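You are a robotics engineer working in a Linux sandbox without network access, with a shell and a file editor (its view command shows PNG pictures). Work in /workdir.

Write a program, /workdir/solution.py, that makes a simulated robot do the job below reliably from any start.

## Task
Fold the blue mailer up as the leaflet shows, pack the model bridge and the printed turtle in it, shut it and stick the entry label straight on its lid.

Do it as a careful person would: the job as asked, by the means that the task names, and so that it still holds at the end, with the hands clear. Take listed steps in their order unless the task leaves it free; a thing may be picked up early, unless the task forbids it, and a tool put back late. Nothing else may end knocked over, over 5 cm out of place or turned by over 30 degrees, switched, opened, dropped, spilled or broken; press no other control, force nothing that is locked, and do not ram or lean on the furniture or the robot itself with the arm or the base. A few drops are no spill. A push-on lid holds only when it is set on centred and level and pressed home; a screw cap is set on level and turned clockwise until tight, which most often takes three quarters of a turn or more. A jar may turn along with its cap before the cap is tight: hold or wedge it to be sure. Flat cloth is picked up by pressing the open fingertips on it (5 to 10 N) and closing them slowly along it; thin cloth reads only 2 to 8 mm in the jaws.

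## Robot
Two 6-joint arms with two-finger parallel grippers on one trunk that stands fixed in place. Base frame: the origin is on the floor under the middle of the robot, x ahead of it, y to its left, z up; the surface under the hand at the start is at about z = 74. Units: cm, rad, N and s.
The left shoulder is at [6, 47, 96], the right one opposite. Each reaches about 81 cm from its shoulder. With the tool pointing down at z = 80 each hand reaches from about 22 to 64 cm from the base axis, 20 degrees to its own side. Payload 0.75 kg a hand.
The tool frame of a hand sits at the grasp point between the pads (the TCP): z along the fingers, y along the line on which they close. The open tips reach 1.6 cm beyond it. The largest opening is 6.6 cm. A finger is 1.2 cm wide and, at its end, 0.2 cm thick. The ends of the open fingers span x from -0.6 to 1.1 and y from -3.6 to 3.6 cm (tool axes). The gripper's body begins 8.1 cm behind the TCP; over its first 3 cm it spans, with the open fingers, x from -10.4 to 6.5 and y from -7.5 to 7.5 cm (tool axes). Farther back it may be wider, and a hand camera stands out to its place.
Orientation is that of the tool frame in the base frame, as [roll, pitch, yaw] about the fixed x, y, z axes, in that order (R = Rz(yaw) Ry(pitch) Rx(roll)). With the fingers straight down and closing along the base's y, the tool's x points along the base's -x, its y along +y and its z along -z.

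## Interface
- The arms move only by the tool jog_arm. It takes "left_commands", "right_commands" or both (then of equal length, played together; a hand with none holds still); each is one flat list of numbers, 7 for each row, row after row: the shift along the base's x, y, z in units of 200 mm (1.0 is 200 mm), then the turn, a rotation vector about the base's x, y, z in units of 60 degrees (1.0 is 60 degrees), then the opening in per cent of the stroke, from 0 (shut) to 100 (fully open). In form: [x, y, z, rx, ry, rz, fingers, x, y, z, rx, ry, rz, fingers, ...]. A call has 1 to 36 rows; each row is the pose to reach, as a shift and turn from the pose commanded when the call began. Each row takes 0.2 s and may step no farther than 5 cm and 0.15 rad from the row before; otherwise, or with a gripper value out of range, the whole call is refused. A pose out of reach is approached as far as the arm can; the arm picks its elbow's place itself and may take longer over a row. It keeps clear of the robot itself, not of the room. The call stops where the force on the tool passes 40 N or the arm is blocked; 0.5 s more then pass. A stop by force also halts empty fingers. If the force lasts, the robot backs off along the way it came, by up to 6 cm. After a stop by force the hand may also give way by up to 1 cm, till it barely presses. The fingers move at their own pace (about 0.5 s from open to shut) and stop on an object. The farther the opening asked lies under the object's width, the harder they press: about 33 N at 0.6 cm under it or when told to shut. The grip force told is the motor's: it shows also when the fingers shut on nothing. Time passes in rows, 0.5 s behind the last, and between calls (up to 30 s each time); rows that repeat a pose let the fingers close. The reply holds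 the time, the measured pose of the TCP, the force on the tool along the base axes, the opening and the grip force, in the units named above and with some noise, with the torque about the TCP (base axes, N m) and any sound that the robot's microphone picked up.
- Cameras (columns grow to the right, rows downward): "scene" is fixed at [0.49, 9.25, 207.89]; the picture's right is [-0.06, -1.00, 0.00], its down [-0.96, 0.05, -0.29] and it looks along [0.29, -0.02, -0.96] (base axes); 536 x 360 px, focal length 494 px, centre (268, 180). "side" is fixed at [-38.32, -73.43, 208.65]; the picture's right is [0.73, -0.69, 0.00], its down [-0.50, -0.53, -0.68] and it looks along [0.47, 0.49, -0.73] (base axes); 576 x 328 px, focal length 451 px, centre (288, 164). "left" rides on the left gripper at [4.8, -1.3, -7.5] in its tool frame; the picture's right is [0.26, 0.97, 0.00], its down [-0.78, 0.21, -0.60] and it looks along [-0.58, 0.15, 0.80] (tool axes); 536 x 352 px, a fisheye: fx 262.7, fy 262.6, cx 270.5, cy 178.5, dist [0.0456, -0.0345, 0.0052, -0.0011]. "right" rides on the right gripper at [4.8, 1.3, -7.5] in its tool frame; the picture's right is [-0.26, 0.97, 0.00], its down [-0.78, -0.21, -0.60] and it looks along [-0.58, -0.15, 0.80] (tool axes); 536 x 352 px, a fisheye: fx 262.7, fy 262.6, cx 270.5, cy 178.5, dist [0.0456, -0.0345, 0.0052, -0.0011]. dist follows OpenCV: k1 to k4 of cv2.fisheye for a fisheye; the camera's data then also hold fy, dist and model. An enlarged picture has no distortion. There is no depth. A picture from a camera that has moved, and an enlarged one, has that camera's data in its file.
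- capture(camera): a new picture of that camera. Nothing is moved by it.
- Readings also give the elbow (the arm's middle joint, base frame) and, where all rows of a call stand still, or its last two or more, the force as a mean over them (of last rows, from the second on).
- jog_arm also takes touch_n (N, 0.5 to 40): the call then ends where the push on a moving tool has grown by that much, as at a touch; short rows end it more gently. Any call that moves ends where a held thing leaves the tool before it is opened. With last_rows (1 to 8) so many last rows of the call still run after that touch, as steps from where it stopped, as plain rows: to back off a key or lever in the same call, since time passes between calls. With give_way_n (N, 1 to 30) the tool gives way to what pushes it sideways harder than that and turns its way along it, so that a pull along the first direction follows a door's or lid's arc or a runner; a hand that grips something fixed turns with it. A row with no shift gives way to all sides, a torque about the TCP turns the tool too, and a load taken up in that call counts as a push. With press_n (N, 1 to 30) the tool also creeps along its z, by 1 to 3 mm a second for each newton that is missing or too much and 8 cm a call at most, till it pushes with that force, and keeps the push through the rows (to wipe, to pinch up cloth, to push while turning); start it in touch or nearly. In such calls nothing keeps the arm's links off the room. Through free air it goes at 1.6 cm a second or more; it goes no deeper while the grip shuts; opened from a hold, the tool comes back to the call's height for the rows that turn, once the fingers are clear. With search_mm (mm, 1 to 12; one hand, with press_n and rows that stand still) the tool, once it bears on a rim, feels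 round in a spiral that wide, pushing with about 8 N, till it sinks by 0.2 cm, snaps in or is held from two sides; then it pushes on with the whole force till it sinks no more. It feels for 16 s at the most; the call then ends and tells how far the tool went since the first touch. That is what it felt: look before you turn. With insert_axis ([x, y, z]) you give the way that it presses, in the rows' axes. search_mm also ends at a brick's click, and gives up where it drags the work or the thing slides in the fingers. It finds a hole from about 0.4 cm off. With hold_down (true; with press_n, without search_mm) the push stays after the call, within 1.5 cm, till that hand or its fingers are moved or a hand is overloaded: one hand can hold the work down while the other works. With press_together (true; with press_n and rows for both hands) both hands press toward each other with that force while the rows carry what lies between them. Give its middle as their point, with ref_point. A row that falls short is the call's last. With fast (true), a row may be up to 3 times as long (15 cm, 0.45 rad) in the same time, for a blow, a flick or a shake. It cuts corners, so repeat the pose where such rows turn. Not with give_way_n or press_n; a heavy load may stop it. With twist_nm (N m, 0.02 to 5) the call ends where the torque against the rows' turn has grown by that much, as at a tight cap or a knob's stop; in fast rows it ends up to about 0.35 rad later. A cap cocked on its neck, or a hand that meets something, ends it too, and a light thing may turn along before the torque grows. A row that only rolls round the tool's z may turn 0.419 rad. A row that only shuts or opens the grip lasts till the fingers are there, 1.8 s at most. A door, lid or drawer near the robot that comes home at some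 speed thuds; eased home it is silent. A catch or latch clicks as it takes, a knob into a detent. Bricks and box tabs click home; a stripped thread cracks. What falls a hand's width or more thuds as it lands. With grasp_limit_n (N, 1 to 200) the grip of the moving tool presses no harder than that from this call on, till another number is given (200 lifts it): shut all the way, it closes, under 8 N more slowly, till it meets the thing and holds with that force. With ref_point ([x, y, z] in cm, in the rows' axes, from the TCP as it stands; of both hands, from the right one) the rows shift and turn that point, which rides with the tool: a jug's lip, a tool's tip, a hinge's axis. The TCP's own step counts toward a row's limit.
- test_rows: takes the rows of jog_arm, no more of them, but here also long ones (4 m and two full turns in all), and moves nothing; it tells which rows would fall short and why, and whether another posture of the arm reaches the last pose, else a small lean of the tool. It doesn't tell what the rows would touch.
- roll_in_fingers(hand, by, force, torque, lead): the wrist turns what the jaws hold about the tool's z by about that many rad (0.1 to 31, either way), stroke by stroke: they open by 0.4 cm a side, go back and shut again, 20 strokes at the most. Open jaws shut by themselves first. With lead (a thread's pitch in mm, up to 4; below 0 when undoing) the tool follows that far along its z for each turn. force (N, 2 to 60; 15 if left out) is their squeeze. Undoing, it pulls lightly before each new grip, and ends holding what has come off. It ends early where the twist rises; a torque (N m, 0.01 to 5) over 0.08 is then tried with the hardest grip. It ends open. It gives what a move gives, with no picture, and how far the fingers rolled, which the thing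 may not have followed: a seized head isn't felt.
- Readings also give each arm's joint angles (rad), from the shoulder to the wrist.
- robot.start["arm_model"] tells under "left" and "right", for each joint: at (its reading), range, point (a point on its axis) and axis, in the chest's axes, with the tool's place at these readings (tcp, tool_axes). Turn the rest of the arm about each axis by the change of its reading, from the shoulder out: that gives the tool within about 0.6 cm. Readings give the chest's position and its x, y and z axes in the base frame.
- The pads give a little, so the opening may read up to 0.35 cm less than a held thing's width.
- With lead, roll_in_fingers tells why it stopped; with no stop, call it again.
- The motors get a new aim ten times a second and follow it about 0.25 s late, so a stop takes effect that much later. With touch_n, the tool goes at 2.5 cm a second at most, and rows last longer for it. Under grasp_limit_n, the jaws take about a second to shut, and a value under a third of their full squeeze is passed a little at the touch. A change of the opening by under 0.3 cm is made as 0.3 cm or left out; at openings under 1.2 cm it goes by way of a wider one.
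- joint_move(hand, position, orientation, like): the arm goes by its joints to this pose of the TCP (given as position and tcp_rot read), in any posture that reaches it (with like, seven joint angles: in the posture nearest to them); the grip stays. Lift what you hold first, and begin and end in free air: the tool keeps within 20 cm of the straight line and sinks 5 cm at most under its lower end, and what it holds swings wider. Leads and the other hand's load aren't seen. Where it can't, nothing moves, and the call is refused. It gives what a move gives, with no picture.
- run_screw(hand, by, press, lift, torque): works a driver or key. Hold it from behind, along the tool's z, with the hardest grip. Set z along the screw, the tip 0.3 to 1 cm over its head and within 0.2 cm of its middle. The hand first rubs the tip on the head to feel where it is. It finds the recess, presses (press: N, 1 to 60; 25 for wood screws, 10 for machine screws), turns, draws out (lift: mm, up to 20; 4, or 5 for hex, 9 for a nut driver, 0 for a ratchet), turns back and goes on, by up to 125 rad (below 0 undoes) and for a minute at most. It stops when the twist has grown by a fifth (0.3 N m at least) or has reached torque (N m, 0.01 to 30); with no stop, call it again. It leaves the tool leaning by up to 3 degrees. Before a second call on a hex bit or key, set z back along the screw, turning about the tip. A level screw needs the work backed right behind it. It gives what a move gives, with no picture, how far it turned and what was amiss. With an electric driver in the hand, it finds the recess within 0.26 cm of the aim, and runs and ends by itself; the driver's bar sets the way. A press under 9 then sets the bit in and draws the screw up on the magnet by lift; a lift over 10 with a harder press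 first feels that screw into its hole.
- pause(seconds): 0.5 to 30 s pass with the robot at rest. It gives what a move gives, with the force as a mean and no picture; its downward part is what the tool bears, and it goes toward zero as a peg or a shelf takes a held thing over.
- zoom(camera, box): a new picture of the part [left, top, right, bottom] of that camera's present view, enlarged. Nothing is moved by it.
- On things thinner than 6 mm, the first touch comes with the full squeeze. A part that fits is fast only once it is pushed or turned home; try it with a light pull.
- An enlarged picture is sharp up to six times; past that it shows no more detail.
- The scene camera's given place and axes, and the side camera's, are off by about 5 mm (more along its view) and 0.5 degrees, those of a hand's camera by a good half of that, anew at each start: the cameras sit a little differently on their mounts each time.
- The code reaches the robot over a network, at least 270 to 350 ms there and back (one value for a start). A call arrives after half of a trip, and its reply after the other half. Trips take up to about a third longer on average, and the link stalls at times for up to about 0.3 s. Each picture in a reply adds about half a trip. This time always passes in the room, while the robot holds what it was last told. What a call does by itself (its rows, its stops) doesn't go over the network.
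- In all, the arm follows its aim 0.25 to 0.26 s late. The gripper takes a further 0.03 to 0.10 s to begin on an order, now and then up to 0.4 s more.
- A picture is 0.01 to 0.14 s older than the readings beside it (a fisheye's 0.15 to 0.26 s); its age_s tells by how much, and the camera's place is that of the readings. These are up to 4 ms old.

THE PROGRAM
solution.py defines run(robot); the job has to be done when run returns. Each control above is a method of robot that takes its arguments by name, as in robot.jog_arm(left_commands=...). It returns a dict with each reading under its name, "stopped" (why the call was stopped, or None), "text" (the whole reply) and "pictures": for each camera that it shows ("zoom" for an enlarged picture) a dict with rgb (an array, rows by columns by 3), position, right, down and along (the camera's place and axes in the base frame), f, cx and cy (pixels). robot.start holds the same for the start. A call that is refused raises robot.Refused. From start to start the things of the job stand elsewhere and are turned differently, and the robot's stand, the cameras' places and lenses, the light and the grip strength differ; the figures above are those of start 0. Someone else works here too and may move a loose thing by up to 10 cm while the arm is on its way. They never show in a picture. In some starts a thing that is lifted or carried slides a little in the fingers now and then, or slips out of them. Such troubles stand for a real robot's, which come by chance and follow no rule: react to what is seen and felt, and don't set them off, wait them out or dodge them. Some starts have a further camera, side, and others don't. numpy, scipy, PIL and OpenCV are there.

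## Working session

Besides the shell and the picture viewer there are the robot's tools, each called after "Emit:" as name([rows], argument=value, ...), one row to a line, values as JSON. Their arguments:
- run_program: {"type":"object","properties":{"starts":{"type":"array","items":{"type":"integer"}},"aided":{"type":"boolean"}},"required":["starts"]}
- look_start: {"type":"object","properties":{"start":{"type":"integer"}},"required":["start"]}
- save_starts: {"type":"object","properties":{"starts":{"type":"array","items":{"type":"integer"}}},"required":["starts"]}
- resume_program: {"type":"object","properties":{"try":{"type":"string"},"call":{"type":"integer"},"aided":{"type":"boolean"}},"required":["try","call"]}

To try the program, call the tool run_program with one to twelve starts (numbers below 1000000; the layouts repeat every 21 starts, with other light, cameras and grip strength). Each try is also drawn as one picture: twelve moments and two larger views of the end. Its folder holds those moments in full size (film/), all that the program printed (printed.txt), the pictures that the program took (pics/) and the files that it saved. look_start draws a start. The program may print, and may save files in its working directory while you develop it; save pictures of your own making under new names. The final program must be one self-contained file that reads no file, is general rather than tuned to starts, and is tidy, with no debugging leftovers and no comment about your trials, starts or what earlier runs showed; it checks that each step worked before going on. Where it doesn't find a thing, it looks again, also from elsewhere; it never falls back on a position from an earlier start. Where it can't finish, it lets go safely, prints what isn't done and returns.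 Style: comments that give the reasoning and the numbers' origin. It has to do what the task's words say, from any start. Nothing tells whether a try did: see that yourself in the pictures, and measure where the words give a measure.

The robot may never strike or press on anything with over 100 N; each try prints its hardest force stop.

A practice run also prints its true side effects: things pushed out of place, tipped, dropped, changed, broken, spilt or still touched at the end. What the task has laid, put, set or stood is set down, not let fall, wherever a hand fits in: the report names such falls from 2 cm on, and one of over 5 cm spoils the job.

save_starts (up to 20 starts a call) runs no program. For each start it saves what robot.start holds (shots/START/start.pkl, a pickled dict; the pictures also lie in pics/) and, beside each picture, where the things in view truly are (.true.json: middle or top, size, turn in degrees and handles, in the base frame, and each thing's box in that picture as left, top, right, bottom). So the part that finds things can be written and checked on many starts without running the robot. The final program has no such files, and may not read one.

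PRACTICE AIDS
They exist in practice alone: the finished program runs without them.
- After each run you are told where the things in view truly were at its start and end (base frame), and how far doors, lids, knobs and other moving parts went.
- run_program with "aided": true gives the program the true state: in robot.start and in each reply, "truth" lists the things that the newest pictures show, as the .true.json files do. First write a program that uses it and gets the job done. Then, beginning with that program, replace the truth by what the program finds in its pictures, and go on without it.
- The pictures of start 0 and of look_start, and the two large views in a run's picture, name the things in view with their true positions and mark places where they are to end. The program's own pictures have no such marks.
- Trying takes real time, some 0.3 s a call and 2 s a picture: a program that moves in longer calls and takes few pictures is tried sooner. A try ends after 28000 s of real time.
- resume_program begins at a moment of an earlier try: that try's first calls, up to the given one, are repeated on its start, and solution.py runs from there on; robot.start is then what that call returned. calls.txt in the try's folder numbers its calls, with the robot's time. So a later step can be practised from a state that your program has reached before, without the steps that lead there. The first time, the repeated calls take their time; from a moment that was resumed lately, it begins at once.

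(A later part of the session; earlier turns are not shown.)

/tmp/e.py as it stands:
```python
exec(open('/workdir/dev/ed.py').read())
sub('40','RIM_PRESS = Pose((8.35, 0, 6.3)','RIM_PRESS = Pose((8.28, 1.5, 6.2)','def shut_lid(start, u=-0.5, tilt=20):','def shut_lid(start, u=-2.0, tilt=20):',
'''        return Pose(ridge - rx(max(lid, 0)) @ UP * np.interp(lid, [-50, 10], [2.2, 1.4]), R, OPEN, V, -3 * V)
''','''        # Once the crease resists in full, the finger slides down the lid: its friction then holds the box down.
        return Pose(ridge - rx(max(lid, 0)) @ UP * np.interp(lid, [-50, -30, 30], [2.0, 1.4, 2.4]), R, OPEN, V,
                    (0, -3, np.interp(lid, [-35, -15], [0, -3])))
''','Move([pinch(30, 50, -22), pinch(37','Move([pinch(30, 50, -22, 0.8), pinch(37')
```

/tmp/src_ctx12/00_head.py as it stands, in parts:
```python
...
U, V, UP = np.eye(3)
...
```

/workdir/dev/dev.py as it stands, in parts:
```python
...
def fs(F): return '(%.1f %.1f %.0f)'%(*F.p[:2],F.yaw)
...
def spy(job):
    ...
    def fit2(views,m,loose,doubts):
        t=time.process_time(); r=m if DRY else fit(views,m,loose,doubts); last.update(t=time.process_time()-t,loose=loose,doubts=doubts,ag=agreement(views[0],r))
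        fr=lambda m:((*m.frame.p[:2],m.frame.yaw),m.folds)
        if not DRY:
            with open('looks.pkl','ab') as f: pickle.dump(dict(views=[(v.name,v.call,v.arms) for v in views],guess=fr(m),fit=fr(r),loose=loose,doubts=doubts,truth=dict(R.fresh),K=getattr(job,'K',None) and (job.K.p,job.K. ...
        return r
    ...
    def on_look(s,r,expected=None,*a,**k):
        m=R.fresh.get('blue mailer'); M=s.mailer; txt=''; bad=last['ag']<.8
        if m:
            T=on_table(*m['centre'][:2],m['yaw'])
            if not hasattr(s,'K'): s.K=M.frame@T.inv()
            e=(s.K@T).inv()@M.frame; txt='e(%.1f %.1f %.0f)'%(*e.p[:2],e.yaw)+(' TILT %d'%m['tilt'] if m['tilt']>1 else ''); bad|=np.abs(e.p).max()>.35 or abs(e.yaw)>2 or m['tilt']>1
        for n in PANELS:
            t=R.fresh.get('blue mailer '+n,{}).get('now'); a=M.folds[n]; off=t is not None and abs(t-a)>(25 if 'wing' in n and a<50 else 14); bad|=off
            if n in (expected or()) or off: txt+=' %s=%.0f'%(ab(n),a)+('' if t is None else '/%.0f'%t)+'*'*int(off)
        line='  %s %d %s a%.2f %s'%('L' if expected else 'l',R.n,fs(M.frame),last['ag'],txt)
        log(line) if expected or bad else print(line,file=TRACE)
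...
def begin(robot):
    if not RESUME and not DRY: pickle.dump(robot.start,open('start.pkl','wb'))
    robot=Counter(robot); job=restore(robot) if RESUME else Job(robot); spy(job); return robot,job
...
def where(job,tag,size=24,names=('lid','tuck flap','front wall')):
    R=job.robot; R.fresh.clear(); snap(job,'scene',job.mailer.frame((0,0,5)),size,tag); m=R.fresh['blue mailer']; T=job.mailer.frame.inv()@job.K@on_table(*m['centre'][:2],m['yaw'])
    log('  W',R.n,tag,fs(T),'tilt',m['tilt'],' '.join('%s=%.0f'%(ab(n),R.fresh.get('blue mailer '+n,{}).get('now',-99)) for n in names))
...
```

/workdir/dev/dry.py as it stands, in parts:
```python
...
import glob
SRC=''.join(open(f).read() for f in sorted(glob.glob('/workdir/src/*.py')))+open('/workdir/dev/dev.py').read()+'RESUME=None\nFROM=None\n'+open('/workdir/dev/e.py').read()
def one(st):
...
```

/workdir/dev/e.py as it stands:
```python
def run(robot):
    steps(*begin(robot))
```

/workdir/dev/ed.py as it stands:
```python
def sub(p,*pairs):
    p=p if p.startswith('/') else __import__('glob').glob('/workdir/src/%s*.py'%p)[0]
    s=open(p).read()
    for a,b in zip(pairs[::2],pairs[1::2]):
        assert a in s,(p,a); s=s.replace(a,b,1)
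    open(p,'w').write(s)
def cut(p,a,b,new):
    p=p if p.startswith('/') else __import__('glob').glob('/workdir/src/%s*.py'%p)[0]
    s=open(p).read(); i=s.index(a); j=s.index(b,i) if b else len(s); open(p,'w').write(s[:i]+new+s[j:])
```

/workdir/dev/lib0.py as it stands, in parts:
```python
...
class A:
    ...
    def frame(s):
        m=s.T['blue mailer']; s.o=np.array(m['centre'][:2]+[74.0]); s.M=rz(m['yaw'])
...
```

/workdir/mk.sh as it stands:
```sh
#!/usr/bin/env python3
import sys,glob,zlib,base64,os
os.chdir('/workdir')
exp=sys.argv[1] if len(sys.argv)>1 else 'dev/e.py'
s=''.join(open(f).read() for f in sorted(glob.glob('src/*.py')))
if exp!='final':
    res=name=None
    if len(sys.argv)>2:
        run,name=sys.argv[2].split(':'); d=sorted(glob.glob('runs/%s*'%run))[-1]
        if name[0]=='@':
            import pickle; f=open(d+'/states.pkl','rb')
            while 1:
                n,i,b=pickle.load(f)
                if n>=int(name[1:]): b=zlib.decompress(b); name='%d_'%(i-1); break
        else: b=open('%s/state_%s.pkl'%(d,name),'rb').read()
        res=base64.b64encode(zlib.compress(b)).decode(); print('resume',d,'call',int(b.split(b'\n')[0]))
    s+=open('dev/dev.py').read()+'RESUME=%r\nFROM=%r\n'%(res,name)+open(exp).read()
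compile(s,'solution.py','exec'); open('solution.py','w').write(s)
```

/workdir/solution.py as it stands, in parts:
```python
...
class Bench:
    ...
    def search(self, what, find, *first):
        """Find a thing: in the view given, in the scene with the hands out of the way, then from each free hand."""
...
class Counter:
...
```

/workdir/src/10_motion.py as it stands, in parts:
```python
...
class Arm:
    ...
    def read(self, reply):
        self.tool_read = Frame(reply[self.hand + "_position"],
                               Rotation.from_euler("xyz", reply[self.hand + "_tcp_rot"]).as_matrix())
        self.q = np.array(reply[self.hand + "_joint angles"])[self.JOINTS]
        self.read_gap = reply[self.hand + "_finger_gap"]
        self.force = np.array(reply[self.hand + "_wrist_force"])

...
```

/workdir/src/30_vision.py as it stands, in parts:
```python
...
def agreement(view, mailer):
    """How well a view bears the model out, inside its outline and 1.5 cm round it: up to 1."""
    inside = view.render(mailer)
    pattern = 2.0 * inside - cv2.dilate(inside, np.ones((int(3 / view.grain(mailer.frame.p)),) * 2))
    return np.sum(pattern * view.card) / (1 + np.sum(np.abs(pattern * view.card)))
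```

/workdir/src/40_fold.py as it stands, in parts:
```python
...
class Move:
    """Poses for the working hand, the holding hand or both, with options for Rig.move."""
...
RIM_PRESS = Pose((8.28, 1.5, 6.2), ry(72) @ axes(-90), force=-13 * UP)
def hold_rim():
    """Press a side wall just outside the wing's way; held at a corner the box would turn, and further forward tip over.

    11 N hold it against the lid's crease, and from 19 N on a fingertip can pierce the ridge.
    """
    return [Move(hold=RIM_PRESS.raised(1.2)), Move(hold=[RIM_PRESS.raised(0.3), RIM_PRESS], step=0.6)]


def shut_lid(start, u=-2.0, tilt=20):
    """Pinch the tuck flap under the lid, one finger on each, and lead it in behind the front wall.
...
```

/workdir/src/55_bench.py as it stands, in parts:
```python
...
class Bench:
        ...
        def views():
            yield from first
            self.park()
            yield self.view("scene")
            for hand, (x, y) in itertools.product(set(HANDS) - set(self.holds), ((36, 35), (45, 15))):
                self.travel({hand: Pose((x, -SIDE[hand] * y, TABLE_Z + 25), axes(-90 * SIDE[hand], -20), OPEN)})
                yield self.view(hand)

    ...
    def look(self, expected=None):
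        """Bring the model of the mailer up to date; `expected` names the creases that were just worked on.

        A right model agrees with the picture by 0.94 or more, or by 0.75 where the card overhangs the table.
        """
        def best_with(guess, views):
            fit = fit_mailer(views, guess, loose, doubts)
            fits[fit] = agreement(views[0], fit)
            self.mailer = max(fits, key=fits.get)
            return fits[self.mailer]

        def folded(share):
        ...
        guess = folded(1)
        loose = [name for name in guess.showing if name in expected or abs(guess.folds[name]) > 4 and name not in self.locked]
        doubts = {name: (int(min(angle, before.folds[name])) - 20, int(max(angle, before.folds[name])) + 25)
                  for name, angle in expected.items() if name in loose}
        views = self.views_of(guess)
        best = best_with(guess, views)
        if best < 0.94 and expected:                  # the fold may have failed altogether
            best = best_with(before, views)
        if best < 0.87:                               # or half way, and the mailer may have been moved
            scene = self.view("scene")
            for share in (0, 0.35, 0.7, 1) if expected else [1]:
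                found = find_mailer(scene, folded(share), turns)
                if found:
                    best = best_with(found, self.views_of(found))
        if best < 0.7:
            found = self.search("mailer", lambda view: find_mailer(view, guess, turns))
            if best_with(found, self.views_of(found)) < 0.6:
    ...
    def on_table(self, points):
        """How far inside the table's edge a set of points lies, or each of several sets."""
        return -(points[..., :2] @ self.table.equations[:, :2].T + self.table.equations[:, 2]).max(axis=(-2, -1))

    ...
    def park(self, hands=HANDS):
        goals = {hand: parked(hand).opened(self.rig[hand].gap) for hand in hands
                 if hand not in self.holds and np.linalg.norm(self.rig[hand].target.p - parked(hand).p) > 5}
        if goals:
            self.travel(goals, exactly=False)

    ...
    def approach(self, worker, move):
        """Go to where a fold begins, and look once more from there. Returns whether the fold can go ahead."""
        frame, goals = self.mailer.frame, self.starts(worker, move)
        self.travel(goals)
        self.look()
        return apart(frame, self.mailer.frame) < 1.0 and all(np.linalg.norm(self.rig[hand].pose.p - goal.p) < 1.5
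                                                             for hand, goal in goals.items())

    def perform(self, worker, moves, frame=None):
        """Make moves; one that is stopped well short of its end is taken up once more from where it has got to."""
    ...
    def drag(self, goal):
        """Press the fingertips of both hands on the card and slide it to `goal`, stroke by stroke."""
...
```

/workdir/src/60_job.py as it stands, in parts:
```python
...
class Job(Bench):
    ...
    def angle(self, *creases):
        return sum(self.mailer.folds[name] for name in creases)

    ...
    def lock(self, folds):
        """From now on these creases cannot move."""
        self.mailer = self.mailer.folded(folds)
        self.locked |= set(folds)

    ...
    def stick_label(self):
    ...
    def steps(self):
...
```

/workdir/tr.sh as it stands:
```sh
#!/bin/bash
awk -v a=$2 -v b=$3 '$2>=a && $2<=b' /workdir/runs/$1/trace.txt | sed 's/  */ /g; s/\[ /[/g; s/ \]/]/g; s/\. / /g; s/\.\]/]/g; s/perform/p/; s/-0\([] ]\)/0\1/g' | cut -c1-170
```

View /tmp/a.png

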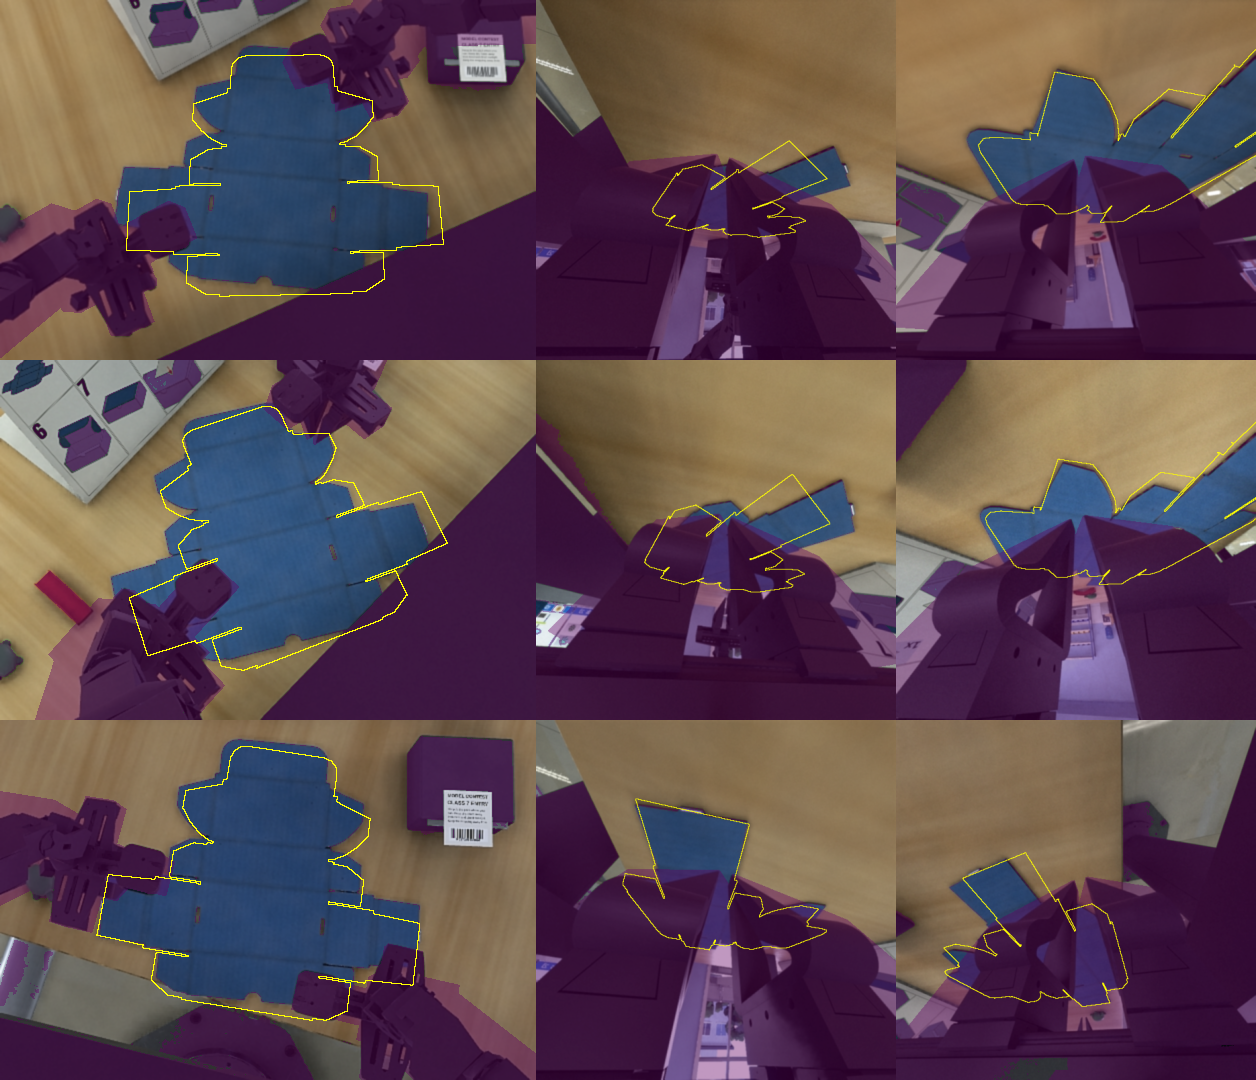

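```bash
cd /workdir && export OMP_NUM_THREADS=1; python3 - <<'E'
exec(open('dev/ed.py').read())
sub('55',', or by 0.75 where the card overhangs the table.','.','if best < 0.87:  ','if best < 0.9:   ')
sub('/workdir/dev/dev.py',"last.update(t=time.process_time()-t,loose=loose,doubts=doubts,ag=agreement(views[0],r))","last[r]=agreement(views[0],r)","txt=''; bad=last['ag']<.8","txt='n%d'%len(last)*(len(last)>1); ag=last[M]; last.clear(); bad=ag<.9",
 "txt='e(%.1f %.1f %.0f)'%(*e.p[:2],e.yaw)+","txt+=' e(%.1f %.1f %.0f)'%(*e.p[:2],e.yaw)+","fs(M.frame),last['ag'],txt","fs(M.frame),ag,txt")
E
cat > dev/x.py <<'E'
def run(robot):
    robot,job=begin(robot)
    RIM_PRESS.force=-8*UP
    M=shut_lid(job.angle('lid'))
    job.approach("right", Move(M[0].work, hold_rim()[0].hold))
    job.perform('right',hold_rim())
    for i,m in enumerate(M[1:]):
        job.perform('right',[m]); where(job,'s%d'%i)
    job.park(['right']); job.look({"lid": 91, "tuck flap": 88})
    if job.angle('lid')>84:
        job.lock({'lid':91}); job.drag(on_table(*(job.mailer.frame.p[:2]+(2,9)),job.mailer.frame.yaw+15)); where(job,'d')
        job.stick_label()
E
./mk.sh dev/x.py 113_start87:@531
```

```text
resume runs/113_start87 call 531
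```

Emit:
resume_program(try="113_start87", call=531, aided=true)

```text
start 87: the program ran to its end; ended at 1386 s after 87 calls; force stops 0; side effects: none; picture: runs/114_start87/film.png
truly, at the start (base frame, cm): blue mailer middle [35.5, 7.8, 74.1], turned -142.0 degrees; model bridge middle [29.6, 33.8, 74.9], turned -147.0 degrees; blue mailer inside top [35.7, 7.5, 74.3], turned -142.0 degrees; printed turtle middle [44.0, 40.8, 74.8], turned 110.0 degrees; entry label middle [37.4, -26.1, 81.5], turned -115.0 degrees; blue mailer left front ear middle [39.1, 20.1, 74.1], turned to -0.0 degrees (shut 90.0, open 0.0); blue mailer front wall middle [30.8, 13.6, 74.1], turned to 0.0 degrees (shut 90.0, open 0.0); blue mailer left outer wall middle [44.6, 15.1, 74.1], turned to -0.0 degrees (shut 90.0, open 0.0); blue mailer left wall top middle [47.1, 17.0, 74.1], turned to -0.0 degrees (shut 90.0, open 0.0); blue mailer left inner wall middle [49.5, 19.0, 74.1], turned to -0.0 degrees (shut 90.0, open 0.0); blue mailer right back ear middle [31.8, -4.5, 74.1], turned to 0.0 degrees (shut 90.0, open 0.0); blue mailer right outer wall middle [26.3, 0.5, 74.1], turned to -0.0 degrees (shut 90.0, open 0.0); blue mailer right wall top middle [23.8, -1.5, 74.1], turned to -0.0 degrees (shut 90.0, open 0.0); blue mailer right inner wall middle [21.4, -3.4, 74.1], turned to -0.0 degrees (shut 90.0, open 0.0); blue mailer right lid wing middle [37.0, -9.9, 74.1], turned to 0.0 degrees (shut 90.0, open 0.0); blue mailer right front ear middle [22.7, 7.0, 74.1], turned to -0.0 degrees (shut 90.0, open 0.0)
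truly, at the end (base frame, cm): blue mailer middle [41.9, -0.4, 74.1], turned -85.0 degrees; model bridge middle [41.8, 3.0, 75.2], turned 95.0 degrees; blue mailer inside top [42.3, -0.3, 74.3], turned -85.0 degrees; printed turtle middle [41.6, -4.0, 75.1], turned -176.0 degrees; entry label middle [41.7, -2.3, 79.8], turned -86.0 degrees; label feeder middle [41.7, -28.2, 77.7], turned -115.0 degrees
truly, parts that move: blue mailer left front ear turns from 90 (shut) to 0 (open) degrees: -0 at the start, -18.6 to 155.5 on the way, 89.4 at the end; blue mailer front wall turns from 90 (shut) to 0 (open) degrees: 0 at the start, 0 to 144.8 on the way, 89.1 at the end; blue mailer left outer wall turns from 90 (shut) to 0 (open) degrees: -0 at the start, -0 to 90.4 on the way, 89.5 at the end; blue mailer left wall top turns from 90 (shut) to 0 (open) degrees: -0 at the start, -0.1 to 95.1 on the way, 91.8 at the end; blue mailer left inner wall turns from 90 (shut) to 0 (open) degrees: -0 at the start, -0 to 101.9 on the way, 87.4 at the end; blue mailer right back ear turns from 90 (shut) to 0 (open) degrees: 0 at the start, -77.6 to 156.4 on the way, 89.4 at the end; blue mailer right outer wall turns from 90 (shut) to 0 (open) degrees: -0 at the start, -0 to 90.5 on the way, 89.5 at the end; blue mailer right wall top turns from 90 (shut) to 0 (open) degrees: -0 at the start, -0.1 to 92.5 on the way, 91 at the end
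```

```bash
cd /workdir && cat runs/114_start87/log.txt; ./tr.sh 114_start87 535 560 | grep " m "
```

```text
  W 539 s0 (0.3 -0.2 -0) tilt 0 lid=34 tf=56 fw=90
  W 541 s1 (0.3 0.3 2) tilt 0 lid=45 tf=104 fw=90
  W 543 s2 (0.3 0.7 4) tilt 0 lid=48 tf=121 fw=90
  W 545 s3 (0.3 0.7 4) tilt 0 lid=63 tf=117 fw=90
  W 547 s4 (0.4 0.5 3) tilt 0 lid=89 tf=90 fw=89
  W 549 s5 (0.4 0.5 3) tilt 0 lid=92 tf=88 fw=89
  W 551 s6 (0.4 0.5 3) tilt 0 lid=92 tf=88 fw=89
  W 553 s7 (0.4 0.5 3) tilt 0 lid=92 tf=88 fw=89
  L 556 (40.6 -3.6 -94) a0.97  e(0.1 -0.0 -1) lid=93/92 tf=88/88
  drag 566 (42.6 5.4 -79) got (42.9 6.1 -86)
  W 567 d (-0.0 -0.1 0) tilt 0 lid=92 tf=-99 fw=-99
  label_in 570 None
  drag 582 (42.0 0.0 -90) got (42.0 -0.6 -85)
  label_in 594 (-0.2 -0.9 0)
  label_in 603 (0.1 -0.3 -1)
  label_in 605 (0.1 -0.3 -1)
  label_in 607 (0.1 -0.3 -1)
  label_in 609 (0.1 -0.3 -1)
  label_in 618 (0.2 -0.3 -1)
 m 536 f l [-8.3 1.5 7.4] e[-0.2 0.1 0.1] F[-2 -4 2] g0.0
 m 537 f l [-8.3 1.5 6.2] e[-0.2 -0.1 -0.3] F[-2 -5 9] g0.0
 m 538 f l [-8.3 1.5 6.2] e[-0.2 -0.1 -0.3] F[-2 -4 7] g0.0 | r [-2 -2 13.5] e[-0.2 -0.6 -0.3] F[3 -2 2] g6.6
 m 540 f l [-8.3 1.5 6.2] e[-0.2 0 -0.3] F[-1 -4 6] g0.0 | r [-2 -1.4 8.9] e[0.4 0.6 0.2] F[-7 2 0] g6.2
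 m 542 f l [-8.3 1.5 6.2] e[-0.2 -0.1 -0.3] F[-2 -4 7] g0.0 | r [-2 -0.9 8.4] e[0.3 0.5 0.1] F[-9 5 0] g4.3
 m 544 f l [-8.3 1.5 6.2] e[-0.2 -0.1 -0.3] F[-1 -3 7] g0.0 | r [-2 -1.3 6.7] e[0.2 0.6 0.4] F[-2 0 5] g4.7
 m 546 f l [-8.3 1.5 6.2] e[-0.2 -0.1 -0.3] F[-2 -3 6] g0.0 | r [-2 -3.9 6.3] e[0.5 0.7 -0.1] F[-9 6 0] g4.8
 m 548 f l [-8.3 1.5 6.2] e[-0.2 -0.1 -0.3] F[-1 -3 6] g0.0 | r [-2 -5.7 6.1] e[0.4 -0.1 -0.3] F[1 0 13] g4.8
 m 550 f l [-11.1 1.5 8.1] e[0 0.1 0] F[2 7 -6] g0.0 | r [-2 -5.7 6.1] e[0.4 -0.1 -0.3] F[1 0 13] g4.8
 m 552 f r [-2 -5.7 13] e[0 -0.2 0.3] F[0 0 -4] g4.8
 m 554 f r [48 -9 22] e[0 -0.1 0] F[0 0 -5] g4.8
 m 557 f l [-5.5 0.5 8.1] e[0 -0.1 0.1] F[-3 -4 2] g1.0 | r [5.5 0.5 8.1] e[0.1 -0.1 0] F[4 -4 3] g1.0
```

```bash
cd /workdir; cat > dev/x.py <<'E'
def run(robot):
    robot,job=begin(robot)
    job.park(['right']); job.look({"lid": 91, "tuck flap": 88})
    steps(robot,job)
E
./mk.sh dev/x.py 113_start87:@541
```

```text
resume runs/113_start87 call 541
```

Emit:
resume_program(try="113_start87", call=541, aided=true)

```text
start 87: the program ran to its end; ended at 1410 s after 78 calls; force stops 0; side effects: none; picture: runs/115_start87/film.png
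truly, at the start (base frame, cm): blue mailer middle [35.5, 7.8, 74.1], turned -142.0 degrees; model bridge middle [29.6, 33.8, 74.9], turned -147.0 degrees; blue mailer inside top [35.7, 7.5, 74.3], turned -142.0 degrees; printed turtle middle [44.0, 40.8, 74.8], turned 110.0 degrees; entry label middle [37.4, -26.1, 81.5], turned -115.0 degrees; blue mailer left front ear middle [39.1, 20.1, 74.1], turned to -0.0 degrees (shut 90.0, open 0.0); blue mailer front wall middle [30.8, 13.6, 74.1], turned to 0.0 degrees (shut 90.0, open 0.0); blue mailer left outer wall middle [44.6, 15.1, 74.1], turned to -0.0 degrees (shut 90.0, open 0.0); blue mailer left wall top middle [47.1, 17.0, 74.1], turned to -0.0 degrees (shut 90.0, open 0.0); blue mailer left inner wall middle [49.5, 19.0, 74.1], turned to -0.0 degrees (shut 90.0, open 0.0); blue mailer right back ear middle [31.8, -4.5, 74.1], turned to 0.0 degrees (shut 90.0, open 0.0); blue mailer right outer wall middle [26.3, 0.5, 74.1], turned to -0.0 degrees (shut 90.0, open 0.0); blue mailer right wall top middle [23.8, -1.5, 74.1], turned to -0.0 degrees (shut 90.0, open 0.0); blue mailer right inner wall middle [21.4, -3.4, 74.1], turned to -0.0 degrees (shut 90.0, open 0.0); blue mailer right lid wing middle [37.0, -9.9, 74.1], turned to 0.0 degrees (shut 90.0, open 0.0); blue mailer right front ear middle [22.7, 7.0, 74.1], turned to -0.0 degrees (shut 90.0, open 0.0)
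truly, at the end (base frame, cm): blue mailer middle [41.9, 0.5, 74.1], turned -92.0 degrees; model bridge middle [41.9, 4.1, 75.2], turned 87.0 degrees; blue mailer inside top [42.3, 0.5, 74.3], turned -92.0 degrees; printed turtle middle [40.9, -3.4, 75.1], turned -180.0 degrees; entry label middle [41.6, -1.4, 79.8], turned -92.0 degrees; label feeder middle [41.7, -28.2, 77.7], turned -115.0 degrees
truly, parts that move: blue mailer left front ear turns from 90 (shut) to 0 (open) degrees: -0 at the start, -0 to 89.4 on the way, 89.4 at the end; blue mailer front wall turns from 90 (shut) to 0 (open) degrees: 0 at the start, 0 to 90 on the way, 89.1 at the end; blue mailer left outer wall turns from 90 (shut) to 0 (open) degrees: -0 at the start, -0 to 90.4 on the way, 89.5 at the end; blue mailer left wall top turns from 90 (shut) to 0 (open) degrees: -0 at the start, -0 to 92.6 on the way, 92.6 at the end; blue mailer left inner wall turns from 90 (shut) to 0 (open) degrees: -0 at the start, -0 to 87.6 on the way, 86.7 at the end; blue mailer right back ear turns from 90 (shut) to 0 (open) degrees: 0 at the start, 0 to 89.4 on the way, 89.4 at the end; blue mailer right outer wall turns from 90 (shut) to 0 (open) degrees: -0 at the start, -0 to 89.5 on the way, 89.5 at the end; blue mailer right wall top turns from 90 (shut) to 0 (open) degrees: -0 at the start, -0 to 91.1 on the way, 90.8 at the end
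```

```bash
cd /workdir && cat runs/115_start87/log.txt; cat src/25_things.py src/45_label.py; sed -n 1,60p src/15_room.py
```

```text
  L 549 (32.2 -2.3 -96) a0.92 n4 e(0.1 0.1 -2) lid=4/2 tf=78/56*
  !! 560 stopped in row 3 (right hand): the held thing left the tool; the commanded pose is now the measured one
  L 568 (31.9 -2.1 -97) a0.97  e(0.0 0.0 -1) lid=94/92 tf=88/88
== 13: call 568, 1298 s sim, 65 real
  label_in 571 None
  drag 583 (42.0 0.0 -90) got (42.0 0.2 -92)
  label_in 595 (-0.1 -0.7 0)
  label_in 604 (0.1 -0.2 0)
  label_in 606 (0.1 -0.2 0)
  label_in 608 (0.1 -0.2 0)
  label_in 610 (0.1 -0.2 0)
  label_in 619 (0.1 -0.2 -1)
== 14: call 619, 1408 s sim, 189 real

# ---------------------------------------------------------------- the toys and the label

def rectangle(x, y):
    return np.array([(-x, -y), (x, -y), (x, y), (-x, y)])


def oval(x, y, half_x, half_y):
    return np.array([(x + half_x * cosd(a), y + half_y * sind(a)) for a in range(0, 360, 30)])


# A toy's main colour and by how much that leads, the height at which its outline is widest,
# that outline, its width, its bulk, and its place in the box (mailer frame).
Toy = collections.namedtuple("Toy", "name colour purity level outlines width bulk place")
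BRIDGE = Toy("bridge", 0, 0.24, 0.9, [rectangle(4.0, 1.3)], 2.6, block((-4, 0, 4), (-1.3, 1.3), (0, 1.8)),
             Frame((-2.7, 0.1, CARD), rz(180)))
TURTLE = Toy("turtle", 1, 0.08, 0.6,
             [oval(0, 0, 2.2, 1.85), oval(2.6, 0, 0.75, 0.5)]
             + [oval(x, y, 0.5, 0.45) for x in (-1.35, 1.35) for y in (-1.7, 1.7)],
             4.2, block((-2.2, 3.3), (-2.1, 2.1), (0, 1.7)), Frame((3.9, 0.1, CARD), rz(-90)))
TOYS = (TURTLE, BRIDGE)

LABEL_HALF = (3.0, 3.5)
LABEL_Z = TABLE_Z + 7.5                   # on top of its feeder
FEEDER = block((-6, 6), (-1.1, 10.7), (-15, 0))       # in the label's frame

# ---------------------------------------------------------------- the label
# Label frame: x across it, y from its free (barcode) end into the feeder, origin in its middle.

LABEL_ON_LID = Frame((1.8, 0.2, 5.85))


def label_grip(side, pitch, gap=0.0, y=-2.3, z=0.0):
    """Jaws over and under the label's free end, from `side` degrees right of straight on."""
    return Pose((0, y, z), rx(-pitch) @ rz(side) @ rx(90) @ axes(0), gap)


def take_label(side, pitch):
    """The hand is pitched to keep it off the table and the robot's platform.

    So the lower finger scoops the label's end up, rather than push it toward the feeder.
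    """
    grip = label_grip(side, pitch, z=0.6 * sind(pitch) ** 2)
    under = Pose((0, min(-2.5, 1.2 / np.tan(np.radians(pitch)) - 3.8), -1.3), grip.R, 2.7 / cosd(pitch), -UP)
    return [Move(under.backed(4.5).shifted(-sind(pitch) * V)),
            Move([under.shifted(-sind(pitch) * V), under], rest=1),
            Move([Pose(grip.p, grip.R, 1.5, -UP), grip], step=0.3, rest=4, grasp_limit_n=200),
            Move(grip.shifted((0, -6 * cosd(pitch / 2), 2 + 3 * sind(pitch / 2))), step=0.4)]


def lay_label(side, slip=Frame()):
    """Set the far end down and hold it there, so that the near end comes off the finger under it.

    `slip` is how the label lies in the fingers, as against how it should.
    """
    # The lower finger is a wedge of 24 degrees, and has to clear the lid.
    pitch, last = np.interp(abs(side), [0, 20, 45], [26, 28, 38]), np.interp(abs(side), [45, 60], [5, 10])

    def held(slope):
        return label_grip(side, max(slope, pitch), 0, 3.5 - 5.8 * cosd(slope), 5.8 * sind(slope)).placed(slip.inv())

    def free(back):
        return Pose(held(last).p - back * V, held(last).R, 1.4, -UP)

    press = Pose((0, 2.5, 0.2), axes(-90, -4, -25))
    return [Move(held(30).raised(2), press.shifted((9, 1, 6))),
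            Move([held(a) for a in (30, 20, 12, last)], step=0.3, rest=2),
            Move(hold=press.raised(3), swing=True, step=2),
            Move(hold=[press, press.pushing(-10 * UP)], step=0.5),
            Move(free(0), rest=3),
            Move(free(3), step=0.4),
            Move(hold=press.raised(2))]


def rub_label():
    """Press the label down along its length, a fingertip on either half."""
    dabs = [Pose((0, y, 0.2), axes(-90, 0, -10), 3.2) for y in (1.2, -0.2, -1.6, -2.8, 2.8)]
    return [Move(dabs[0].raised(3)),
            Move([pose for dab in dabs for pose in (dab.raised(1), dab, dab.pushing(-9 * UP), dab.pushing(-9 * UP), dab.raised(1))]),
            Move(dabs[-1].raised(4))]

# ---------------------------------------------------------------- keeping clear

def block(x, y, z):
    return np.array(list(itertools.product(x, y, z)), float)


class Shape:
    """Convex parts, given by their corners."""

    def __init__(self, parts):
        self.parts = parts
        hulls = [ConvexHull(part) for part in parts]
        planes = [np.unique(hull.equations.round(4), axis=0) for hull in hulls]
        self.firsts = np.cumsum([0] + [len(p) for p in planes[:-1]])
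        self.planes = np.vstack(planes)
        edges = [hull.points[list(pair)] for hull in hulls
                 for pair in {pair for face in hull.simplices for pair in itertools.combinations(sorted(face), 2)}]
        self.points = np.vstack([np.linspace(a, b, int(np.linalg.norm(a - b) / 1.2) + 2) for a, b in edges])

    def distance(self, points):
        """From the nearest of a set of points, or of each of several sets."""
        heights = points @ self.planes[:, :3].T + self.planes[:, 3]
        return np.maximum.reduceat(heights, self.firsts, axis=-1).min(axis=(-2, -1), initial=99.0)

    def gap(self, other, frame):
        """The distance to another shape, which `frame` places."""
        theirs = frame(other.points)
        near = np.all((self.points > theirs.min(0) - 3) & (self.points < theirs.max(0) + 3), axis=1)
        return min(self.distance(theirs), other.distance(frame.inv()(self.points[near])))


@functools.lru_cache(maxsize=None)
def hand_shape(hand, gap, laden=False):
    """A hand in its tool frame, from the robot's data sheet and from pictures of it."""
    y = 1.0 * SIDE[hand]
    parts = [block((-2.1, 1.7), (-7.5, 7.5), (-10.3, -7.1)),          # the fingers' rail
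             block((3, 6.2), (y - 1.5, y + 1.5), (-10.5, -6.9)),      # the hand camera
             block((-11.1, -3), (-1.9, 1.9), (-13.1, -9.2)),          # the bracket opposite
             block((-3.5, 3.5), (-3.5, 3.5), (-23, -10))]             # the wrist
    if laden:                                                         # room for either toy
        parts, gap = parts + [block((-4.3, 4.8), (-2.1, 2.1), (0, 2.1))], 4
    finger = np.r_[block((-0.35, 0.85), (0, 0.2), [1.6]), block((-2.7, 2.7), (0, 2.6), (-4.5, -7.5))]
    return Shape(parts + [(finger + (0, gap / 2, 0)) * (1, side, 1) for side in (1, -1)])


# The robot's platform and the arms' bases on it, as test_rows traces them; flat card passes under it.
PLATFORM = Shape([block((0, 17.7), (-70, 70), (77, 83.3))]
                 + [np.array([(6 + r * cosd(a), y + r * sind(a), z) for a in range(0, 360, 30)
                              for r, z in ((11, 83), (11, 93), (6, 101))]) for y in (-47, 47)])


def clearance(arm, q, gap, room):
    """How far a hand and its forearm are from a shape in the base frame."""
    elbow, wrist, _ = arm.links(q + arm.offsets)
    return min(room.gap(hand_shape(arm.hand, round(gap), arm.laden), arm.forward(q + arm.offsets)),
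               room.distance(np.linspace(elbow, wrist, 8)) - 3.5)


def off_platform(hand, command, gap):
    """How far a command is from the platform: the robot refuses by that, not by where the hand is."""
```

```bash
cd /workdir; ./mk.sh final; python3 - <<'E'
import ast,re,collections
s=open('solution.py').read(); t=ast.parse(s)
names=collections.Counter(re.findall(r'[A-Za-z_]\w*',re.sub(r'#.*|"""[\s\S]*?"""','',s)))
print('once:',[n for n,c in names.items() if c==1 and re.search(r'(def |class |self\.)%s\b|^%s\b.*=|, %s(,.*)? = '%(n,n,n),s,re.M)])
for f in ast.walk(t):
    if isinstance(f,ast.FunctionDef):
        st={n.id for n in ast.walk(f) if isinstance(n,ast.Name) and isinstance(n.ctx,ast.Store)}|{a.arg for a in f.args.args}
        ld={n.id for n in ast.walk(f) if isinstance(n,ast.Name) and isinstance(n.ctx,ast.Load)}
        if st-ld-{'_','self'}: print(f.name,st-ld)
L=s.split('\n'); print(len(L),[(w,sum(len(l)>w for l in L)) for w in (100,120,125,130,135)])
E
python3 -m pyflakes solution.py 2>&1 | head -3; awk 'length>120 {print FILENAME":"FNR": "length}' src/*.py | sed 's/src\///; s/_[a-z]*.py//' | tr '\n' ' '
```

```text
once: ['__call__', '__matmul__', '__getitem__', 'run']
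largest_patch {'count'}
2270 [(100, 256), (120, 46), (125, 17), (130, 5), (135, 1)]
python3.13: No module named pyflakes
10:138: 125 10:321: 123 15:114: 128 30:27: 121 30:108: 122 30:131: 121 30:198: 121 30:210: 122 30:237: 122 30:255: 122 30:257: 122 30:312: 124 30:332: 125 40:88: 121 40:97: 124 40:119: 125 40:172: 132 40:341: 121 40:349: 134 40:356: 121 45:53: 133 50:15: 130 50:22: 138 50:77: 124 50:162: 130 50:164: 122 55:85: 128 55:108: 126 55:112: 126 55:191: 123 55:193: 129 55:283: 125 55:295: 127 55:318: 130 55:364: 122 60:52: 125 60:61: 128 60:75: 121 60:93: 126 60:133: 134 60:138: 128 60:146: 121 60:169: 124 60:200: 121 60:221: 123 60:229: 124 
```

```bash
cd /workdir && rm -rf bak115 && cp -r src bak115 && awk 'length>120 {print substr(FILENAME,5,2)":"FNR":"$0}' src/*.py
```

```text
10:138:        return q, np.min([self.upper + self.fore - 0.7 - far, far - 15, 10 * (stops - 0.06), 10 * (q[..., 4] - 0.1)], axis=0)
10:321:                plans[hand] = [(blend(self[hand].command, command, t), *rest) for t in (0.35, 0.7, 1)] + rows[int(row[1]):]
15:114:            ways += [[first, *aside, *last, goal] for last in ([b], [goal.backed(5)], [b.shifted(beside), goal.shifted(beside)])
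30:27:        self.lens = np.array([[picture["f"], 0, picture["cx"] - 0.5], [0, picture["f"], picture["cy"] - 0.5], [0, 0, 1]])
30:108:        pixels = np.c_[columns, rows] + out * ((self.blue[rows, columns] - 0.05) / np.linalg.norm(slope, axis=1))[:, None]
30:131:        return cv2.dilate(image, cv2.getStructuringElement(cv2.MORPH_ELLIPSE, (2 * round(margin * self.scale) + 1,) * 2))
30:198:    place, match = best_match(chart, label_paper(chart, view, 0) - ground, [rectangle(*LABEL_HALF)], 0.8, range(-40, 41))
30:210:        ahead, behind = (sample(dark, chart.cells(place(block((-4, 0, 4), (5 * s, 7 * s), [0])))).mean() for s in (1, -1))
30:237:    beside = np.sort([np.maximum(np.ptp(view.rgb, axis=2) / view.level, view.light - 0.45) for view in views], axis=0)[-2]
30:255:    beyond = (cv2.distanceTransform(1 - mask, cv2.DIST_L2, 0) - cv2.distanceTransform(mask, cv2.DIST_L2, 0)) / chart.scale
30:257:    corners = [(own[0], finger_corners(own)) for own in ([view for view in views if view.name == hand] for hand in HANDS)]
30:312:            coarse = cv2.resize(view.render(guess) * known - blue, None, fx=shrink, fy=shrink, interpolation=cv2.INTER_AREA)
30:332:        slopes = np.array([(differences(x + d, blur) - differences(x - d, blur)) / blur for d in np.diag(levers) * blur / 2])
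40:88:               Move([under(low, 14.2), under(low + 2, 11.0), under(max(low, 28), 10.6), under(46, 10.6), under(46, 8.9)],
40:97:                                                             (140, -80, 14), (152, -92, 22), (165, -102, 24))], rest=DWELL),
40:119:            Move([push(8, reach=4.7)] + [push(a, min(a / 4, 4 + a / 20)) for a in range(20, 141, 10)], step=0.8, rest=DWELL),
40:172:        return against(point, normal, axes(np.interp(angle, [90, 140], [0, -42]), np.interp(angle, [0, 100], [44, 31])), 0.4, force)
40:341:        return Pose(ridge - rx(max(lid, 0)) @ UP * np.interp(lid, [-50, -30, 22, 30], [2.0, 1.0, 1.45, 1.6]), R, OPEN, V,
40:349:        return Pose(on_flap, rx(lean) @ axes(0, tilt), min(gap + slack, OPEN), -V, (0, np.interp(tuck, [60, 98, 120], [0, 4, 2]), -3))
40:356:            Move([pinch(31, 54, -22), pinch(37, 66, -15, 0.7), pinch(43, 82, -5, 0.7), pinch(47, 98, 5, 0.3)], step=0.5),
45:53:            Move([pose for dab in dabs for pose in (dab.raised(1), dab, dab.pushing(-9 * UP), dab.pushing(-9 * UP), dab.raised(1))]),
50:15:        self.tools = {hand: stacked([blend(a.tool, b.tool, share) for a, b in zip(own, own[1:] + own[-1:]) for share in (0, 0.5)])
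50:22:        lows = {pose: np.min(np.maximum((bulk[pose] + 0.1 * pose.force) @ V, (bulk[pose] + 0.1 * pose.force) @ UP - 21)) for pose in bulk}
50:77:    """Frames, under 1 cm of travel apart, by which the mailer slides to `goal` clear of the room and in its holder's reach.
50:162:        if all(hand_shape("left", 1).gap(hand_shape("right", 1), left.tool.inv() @ right.tool) > 2 for left, right in zip(*pair)):
50:164:    if spare == 1.0:                                  # a tight place: with less to spare, and more ways to turn the hands
55:85:        self.room = Shape([*PLATFORM.parts, self.leaflet, self.label(FEEDER), self.label(block((-3, 3), (-3.5, 3.5), (-6, 0)))])
55:108:            return before.folded({name: (1 - share) * before.folds[name] + share * angle for name, angle in expected.items()})
55:112:        loose = [name for name in guess.showing if name in expected or abs(guess.folds[name]) > 4 and name not in self.locked]
55:191:                if self.rig.move(paths, **move.options) or all(self.rig[hand].miss(paths[hand][-1]) < 3 for hand in paths):
55:193:                paths = {hand: poses[np.argmin([self.rig[hand].miss(pose) for pose in poses]):] for hand, poses in paths.items()}
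55:283:            self.rig.move({hand: [track[0].raised(0), track[0].pushing(-DRAG_PRESS * UP)] for hand, track in tracks.items()})
55:295:        grip = FRONT_GRIP.raised(0.25).of(hand)       # only a press that begins with a way down overcomes the joints' friction
55:318:        (x, y, _), = max(spots, key=lambda spot: min(nearest(points, spot), 8) + min(spot[0, 1], 46) - 0.2 * abs(spot[0, 0] - 46))
55:364:            take = grip.placed(Frame(lying.p, rz(wrap(lying.yaw - self.toys[toy.name].yaw, 180)) @ self.toys[toy.name].R))
60:52:                      {"back wall": 88, "lid": -52, "front wall": 15, wing: 20, "left back ear": -45, "right back ear": -45})
60:61:                   lambda: self.fold(hand, raise_front_wall, {"front wall": 85, "left front ear": -12, "right front ear": -12}),
60:75:            self.until(lambda: self.angle(outer) > 30, lambda: self.fold(hand, raise_side, {outer: 45}, [rolling], True),
60:93:        raising, rolling = self.stage(hand, raise_side()), self.stage(hand, roll_side() + righting + lock_side(), {outer: 45})
60:133:                   lambda: self.fold(hand, lambda: fold_wing(self.angle("lid")), {name: 91, "lid": self.angle("lid") - 5}, held=True),
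60:138:                   lambda: self.fold("right", lambda: crease_tuck(self.angle("lid")), {"tuck flap": 56, "lid": -45}, held=True),
60:146:            spare = min(1.2, stage.ease(self.rig, self.label), room.distance(points) - 0.4, points[:, 2].min() - TABLE_Z,
60:169:                self.park(["right"])                  # from above, a lid that is ajar looks shut; not so from the left hand
60:200:            if apart(unhidden.frame, self.mailer.frame) < 0.8:            # then the look without hands was the truer one
60:221:        down = [Pose(toy.place.p + z * UP, axes(turn), toy.width) for toy, turn in zip(TOYS, (-90, 180)) for z in (0.5, 8)]
60:229:                *((f"fold and lock the {hand} side wall", functools.partial(self.side_wall, hand)) for hand in HANDS[::-1]),
```

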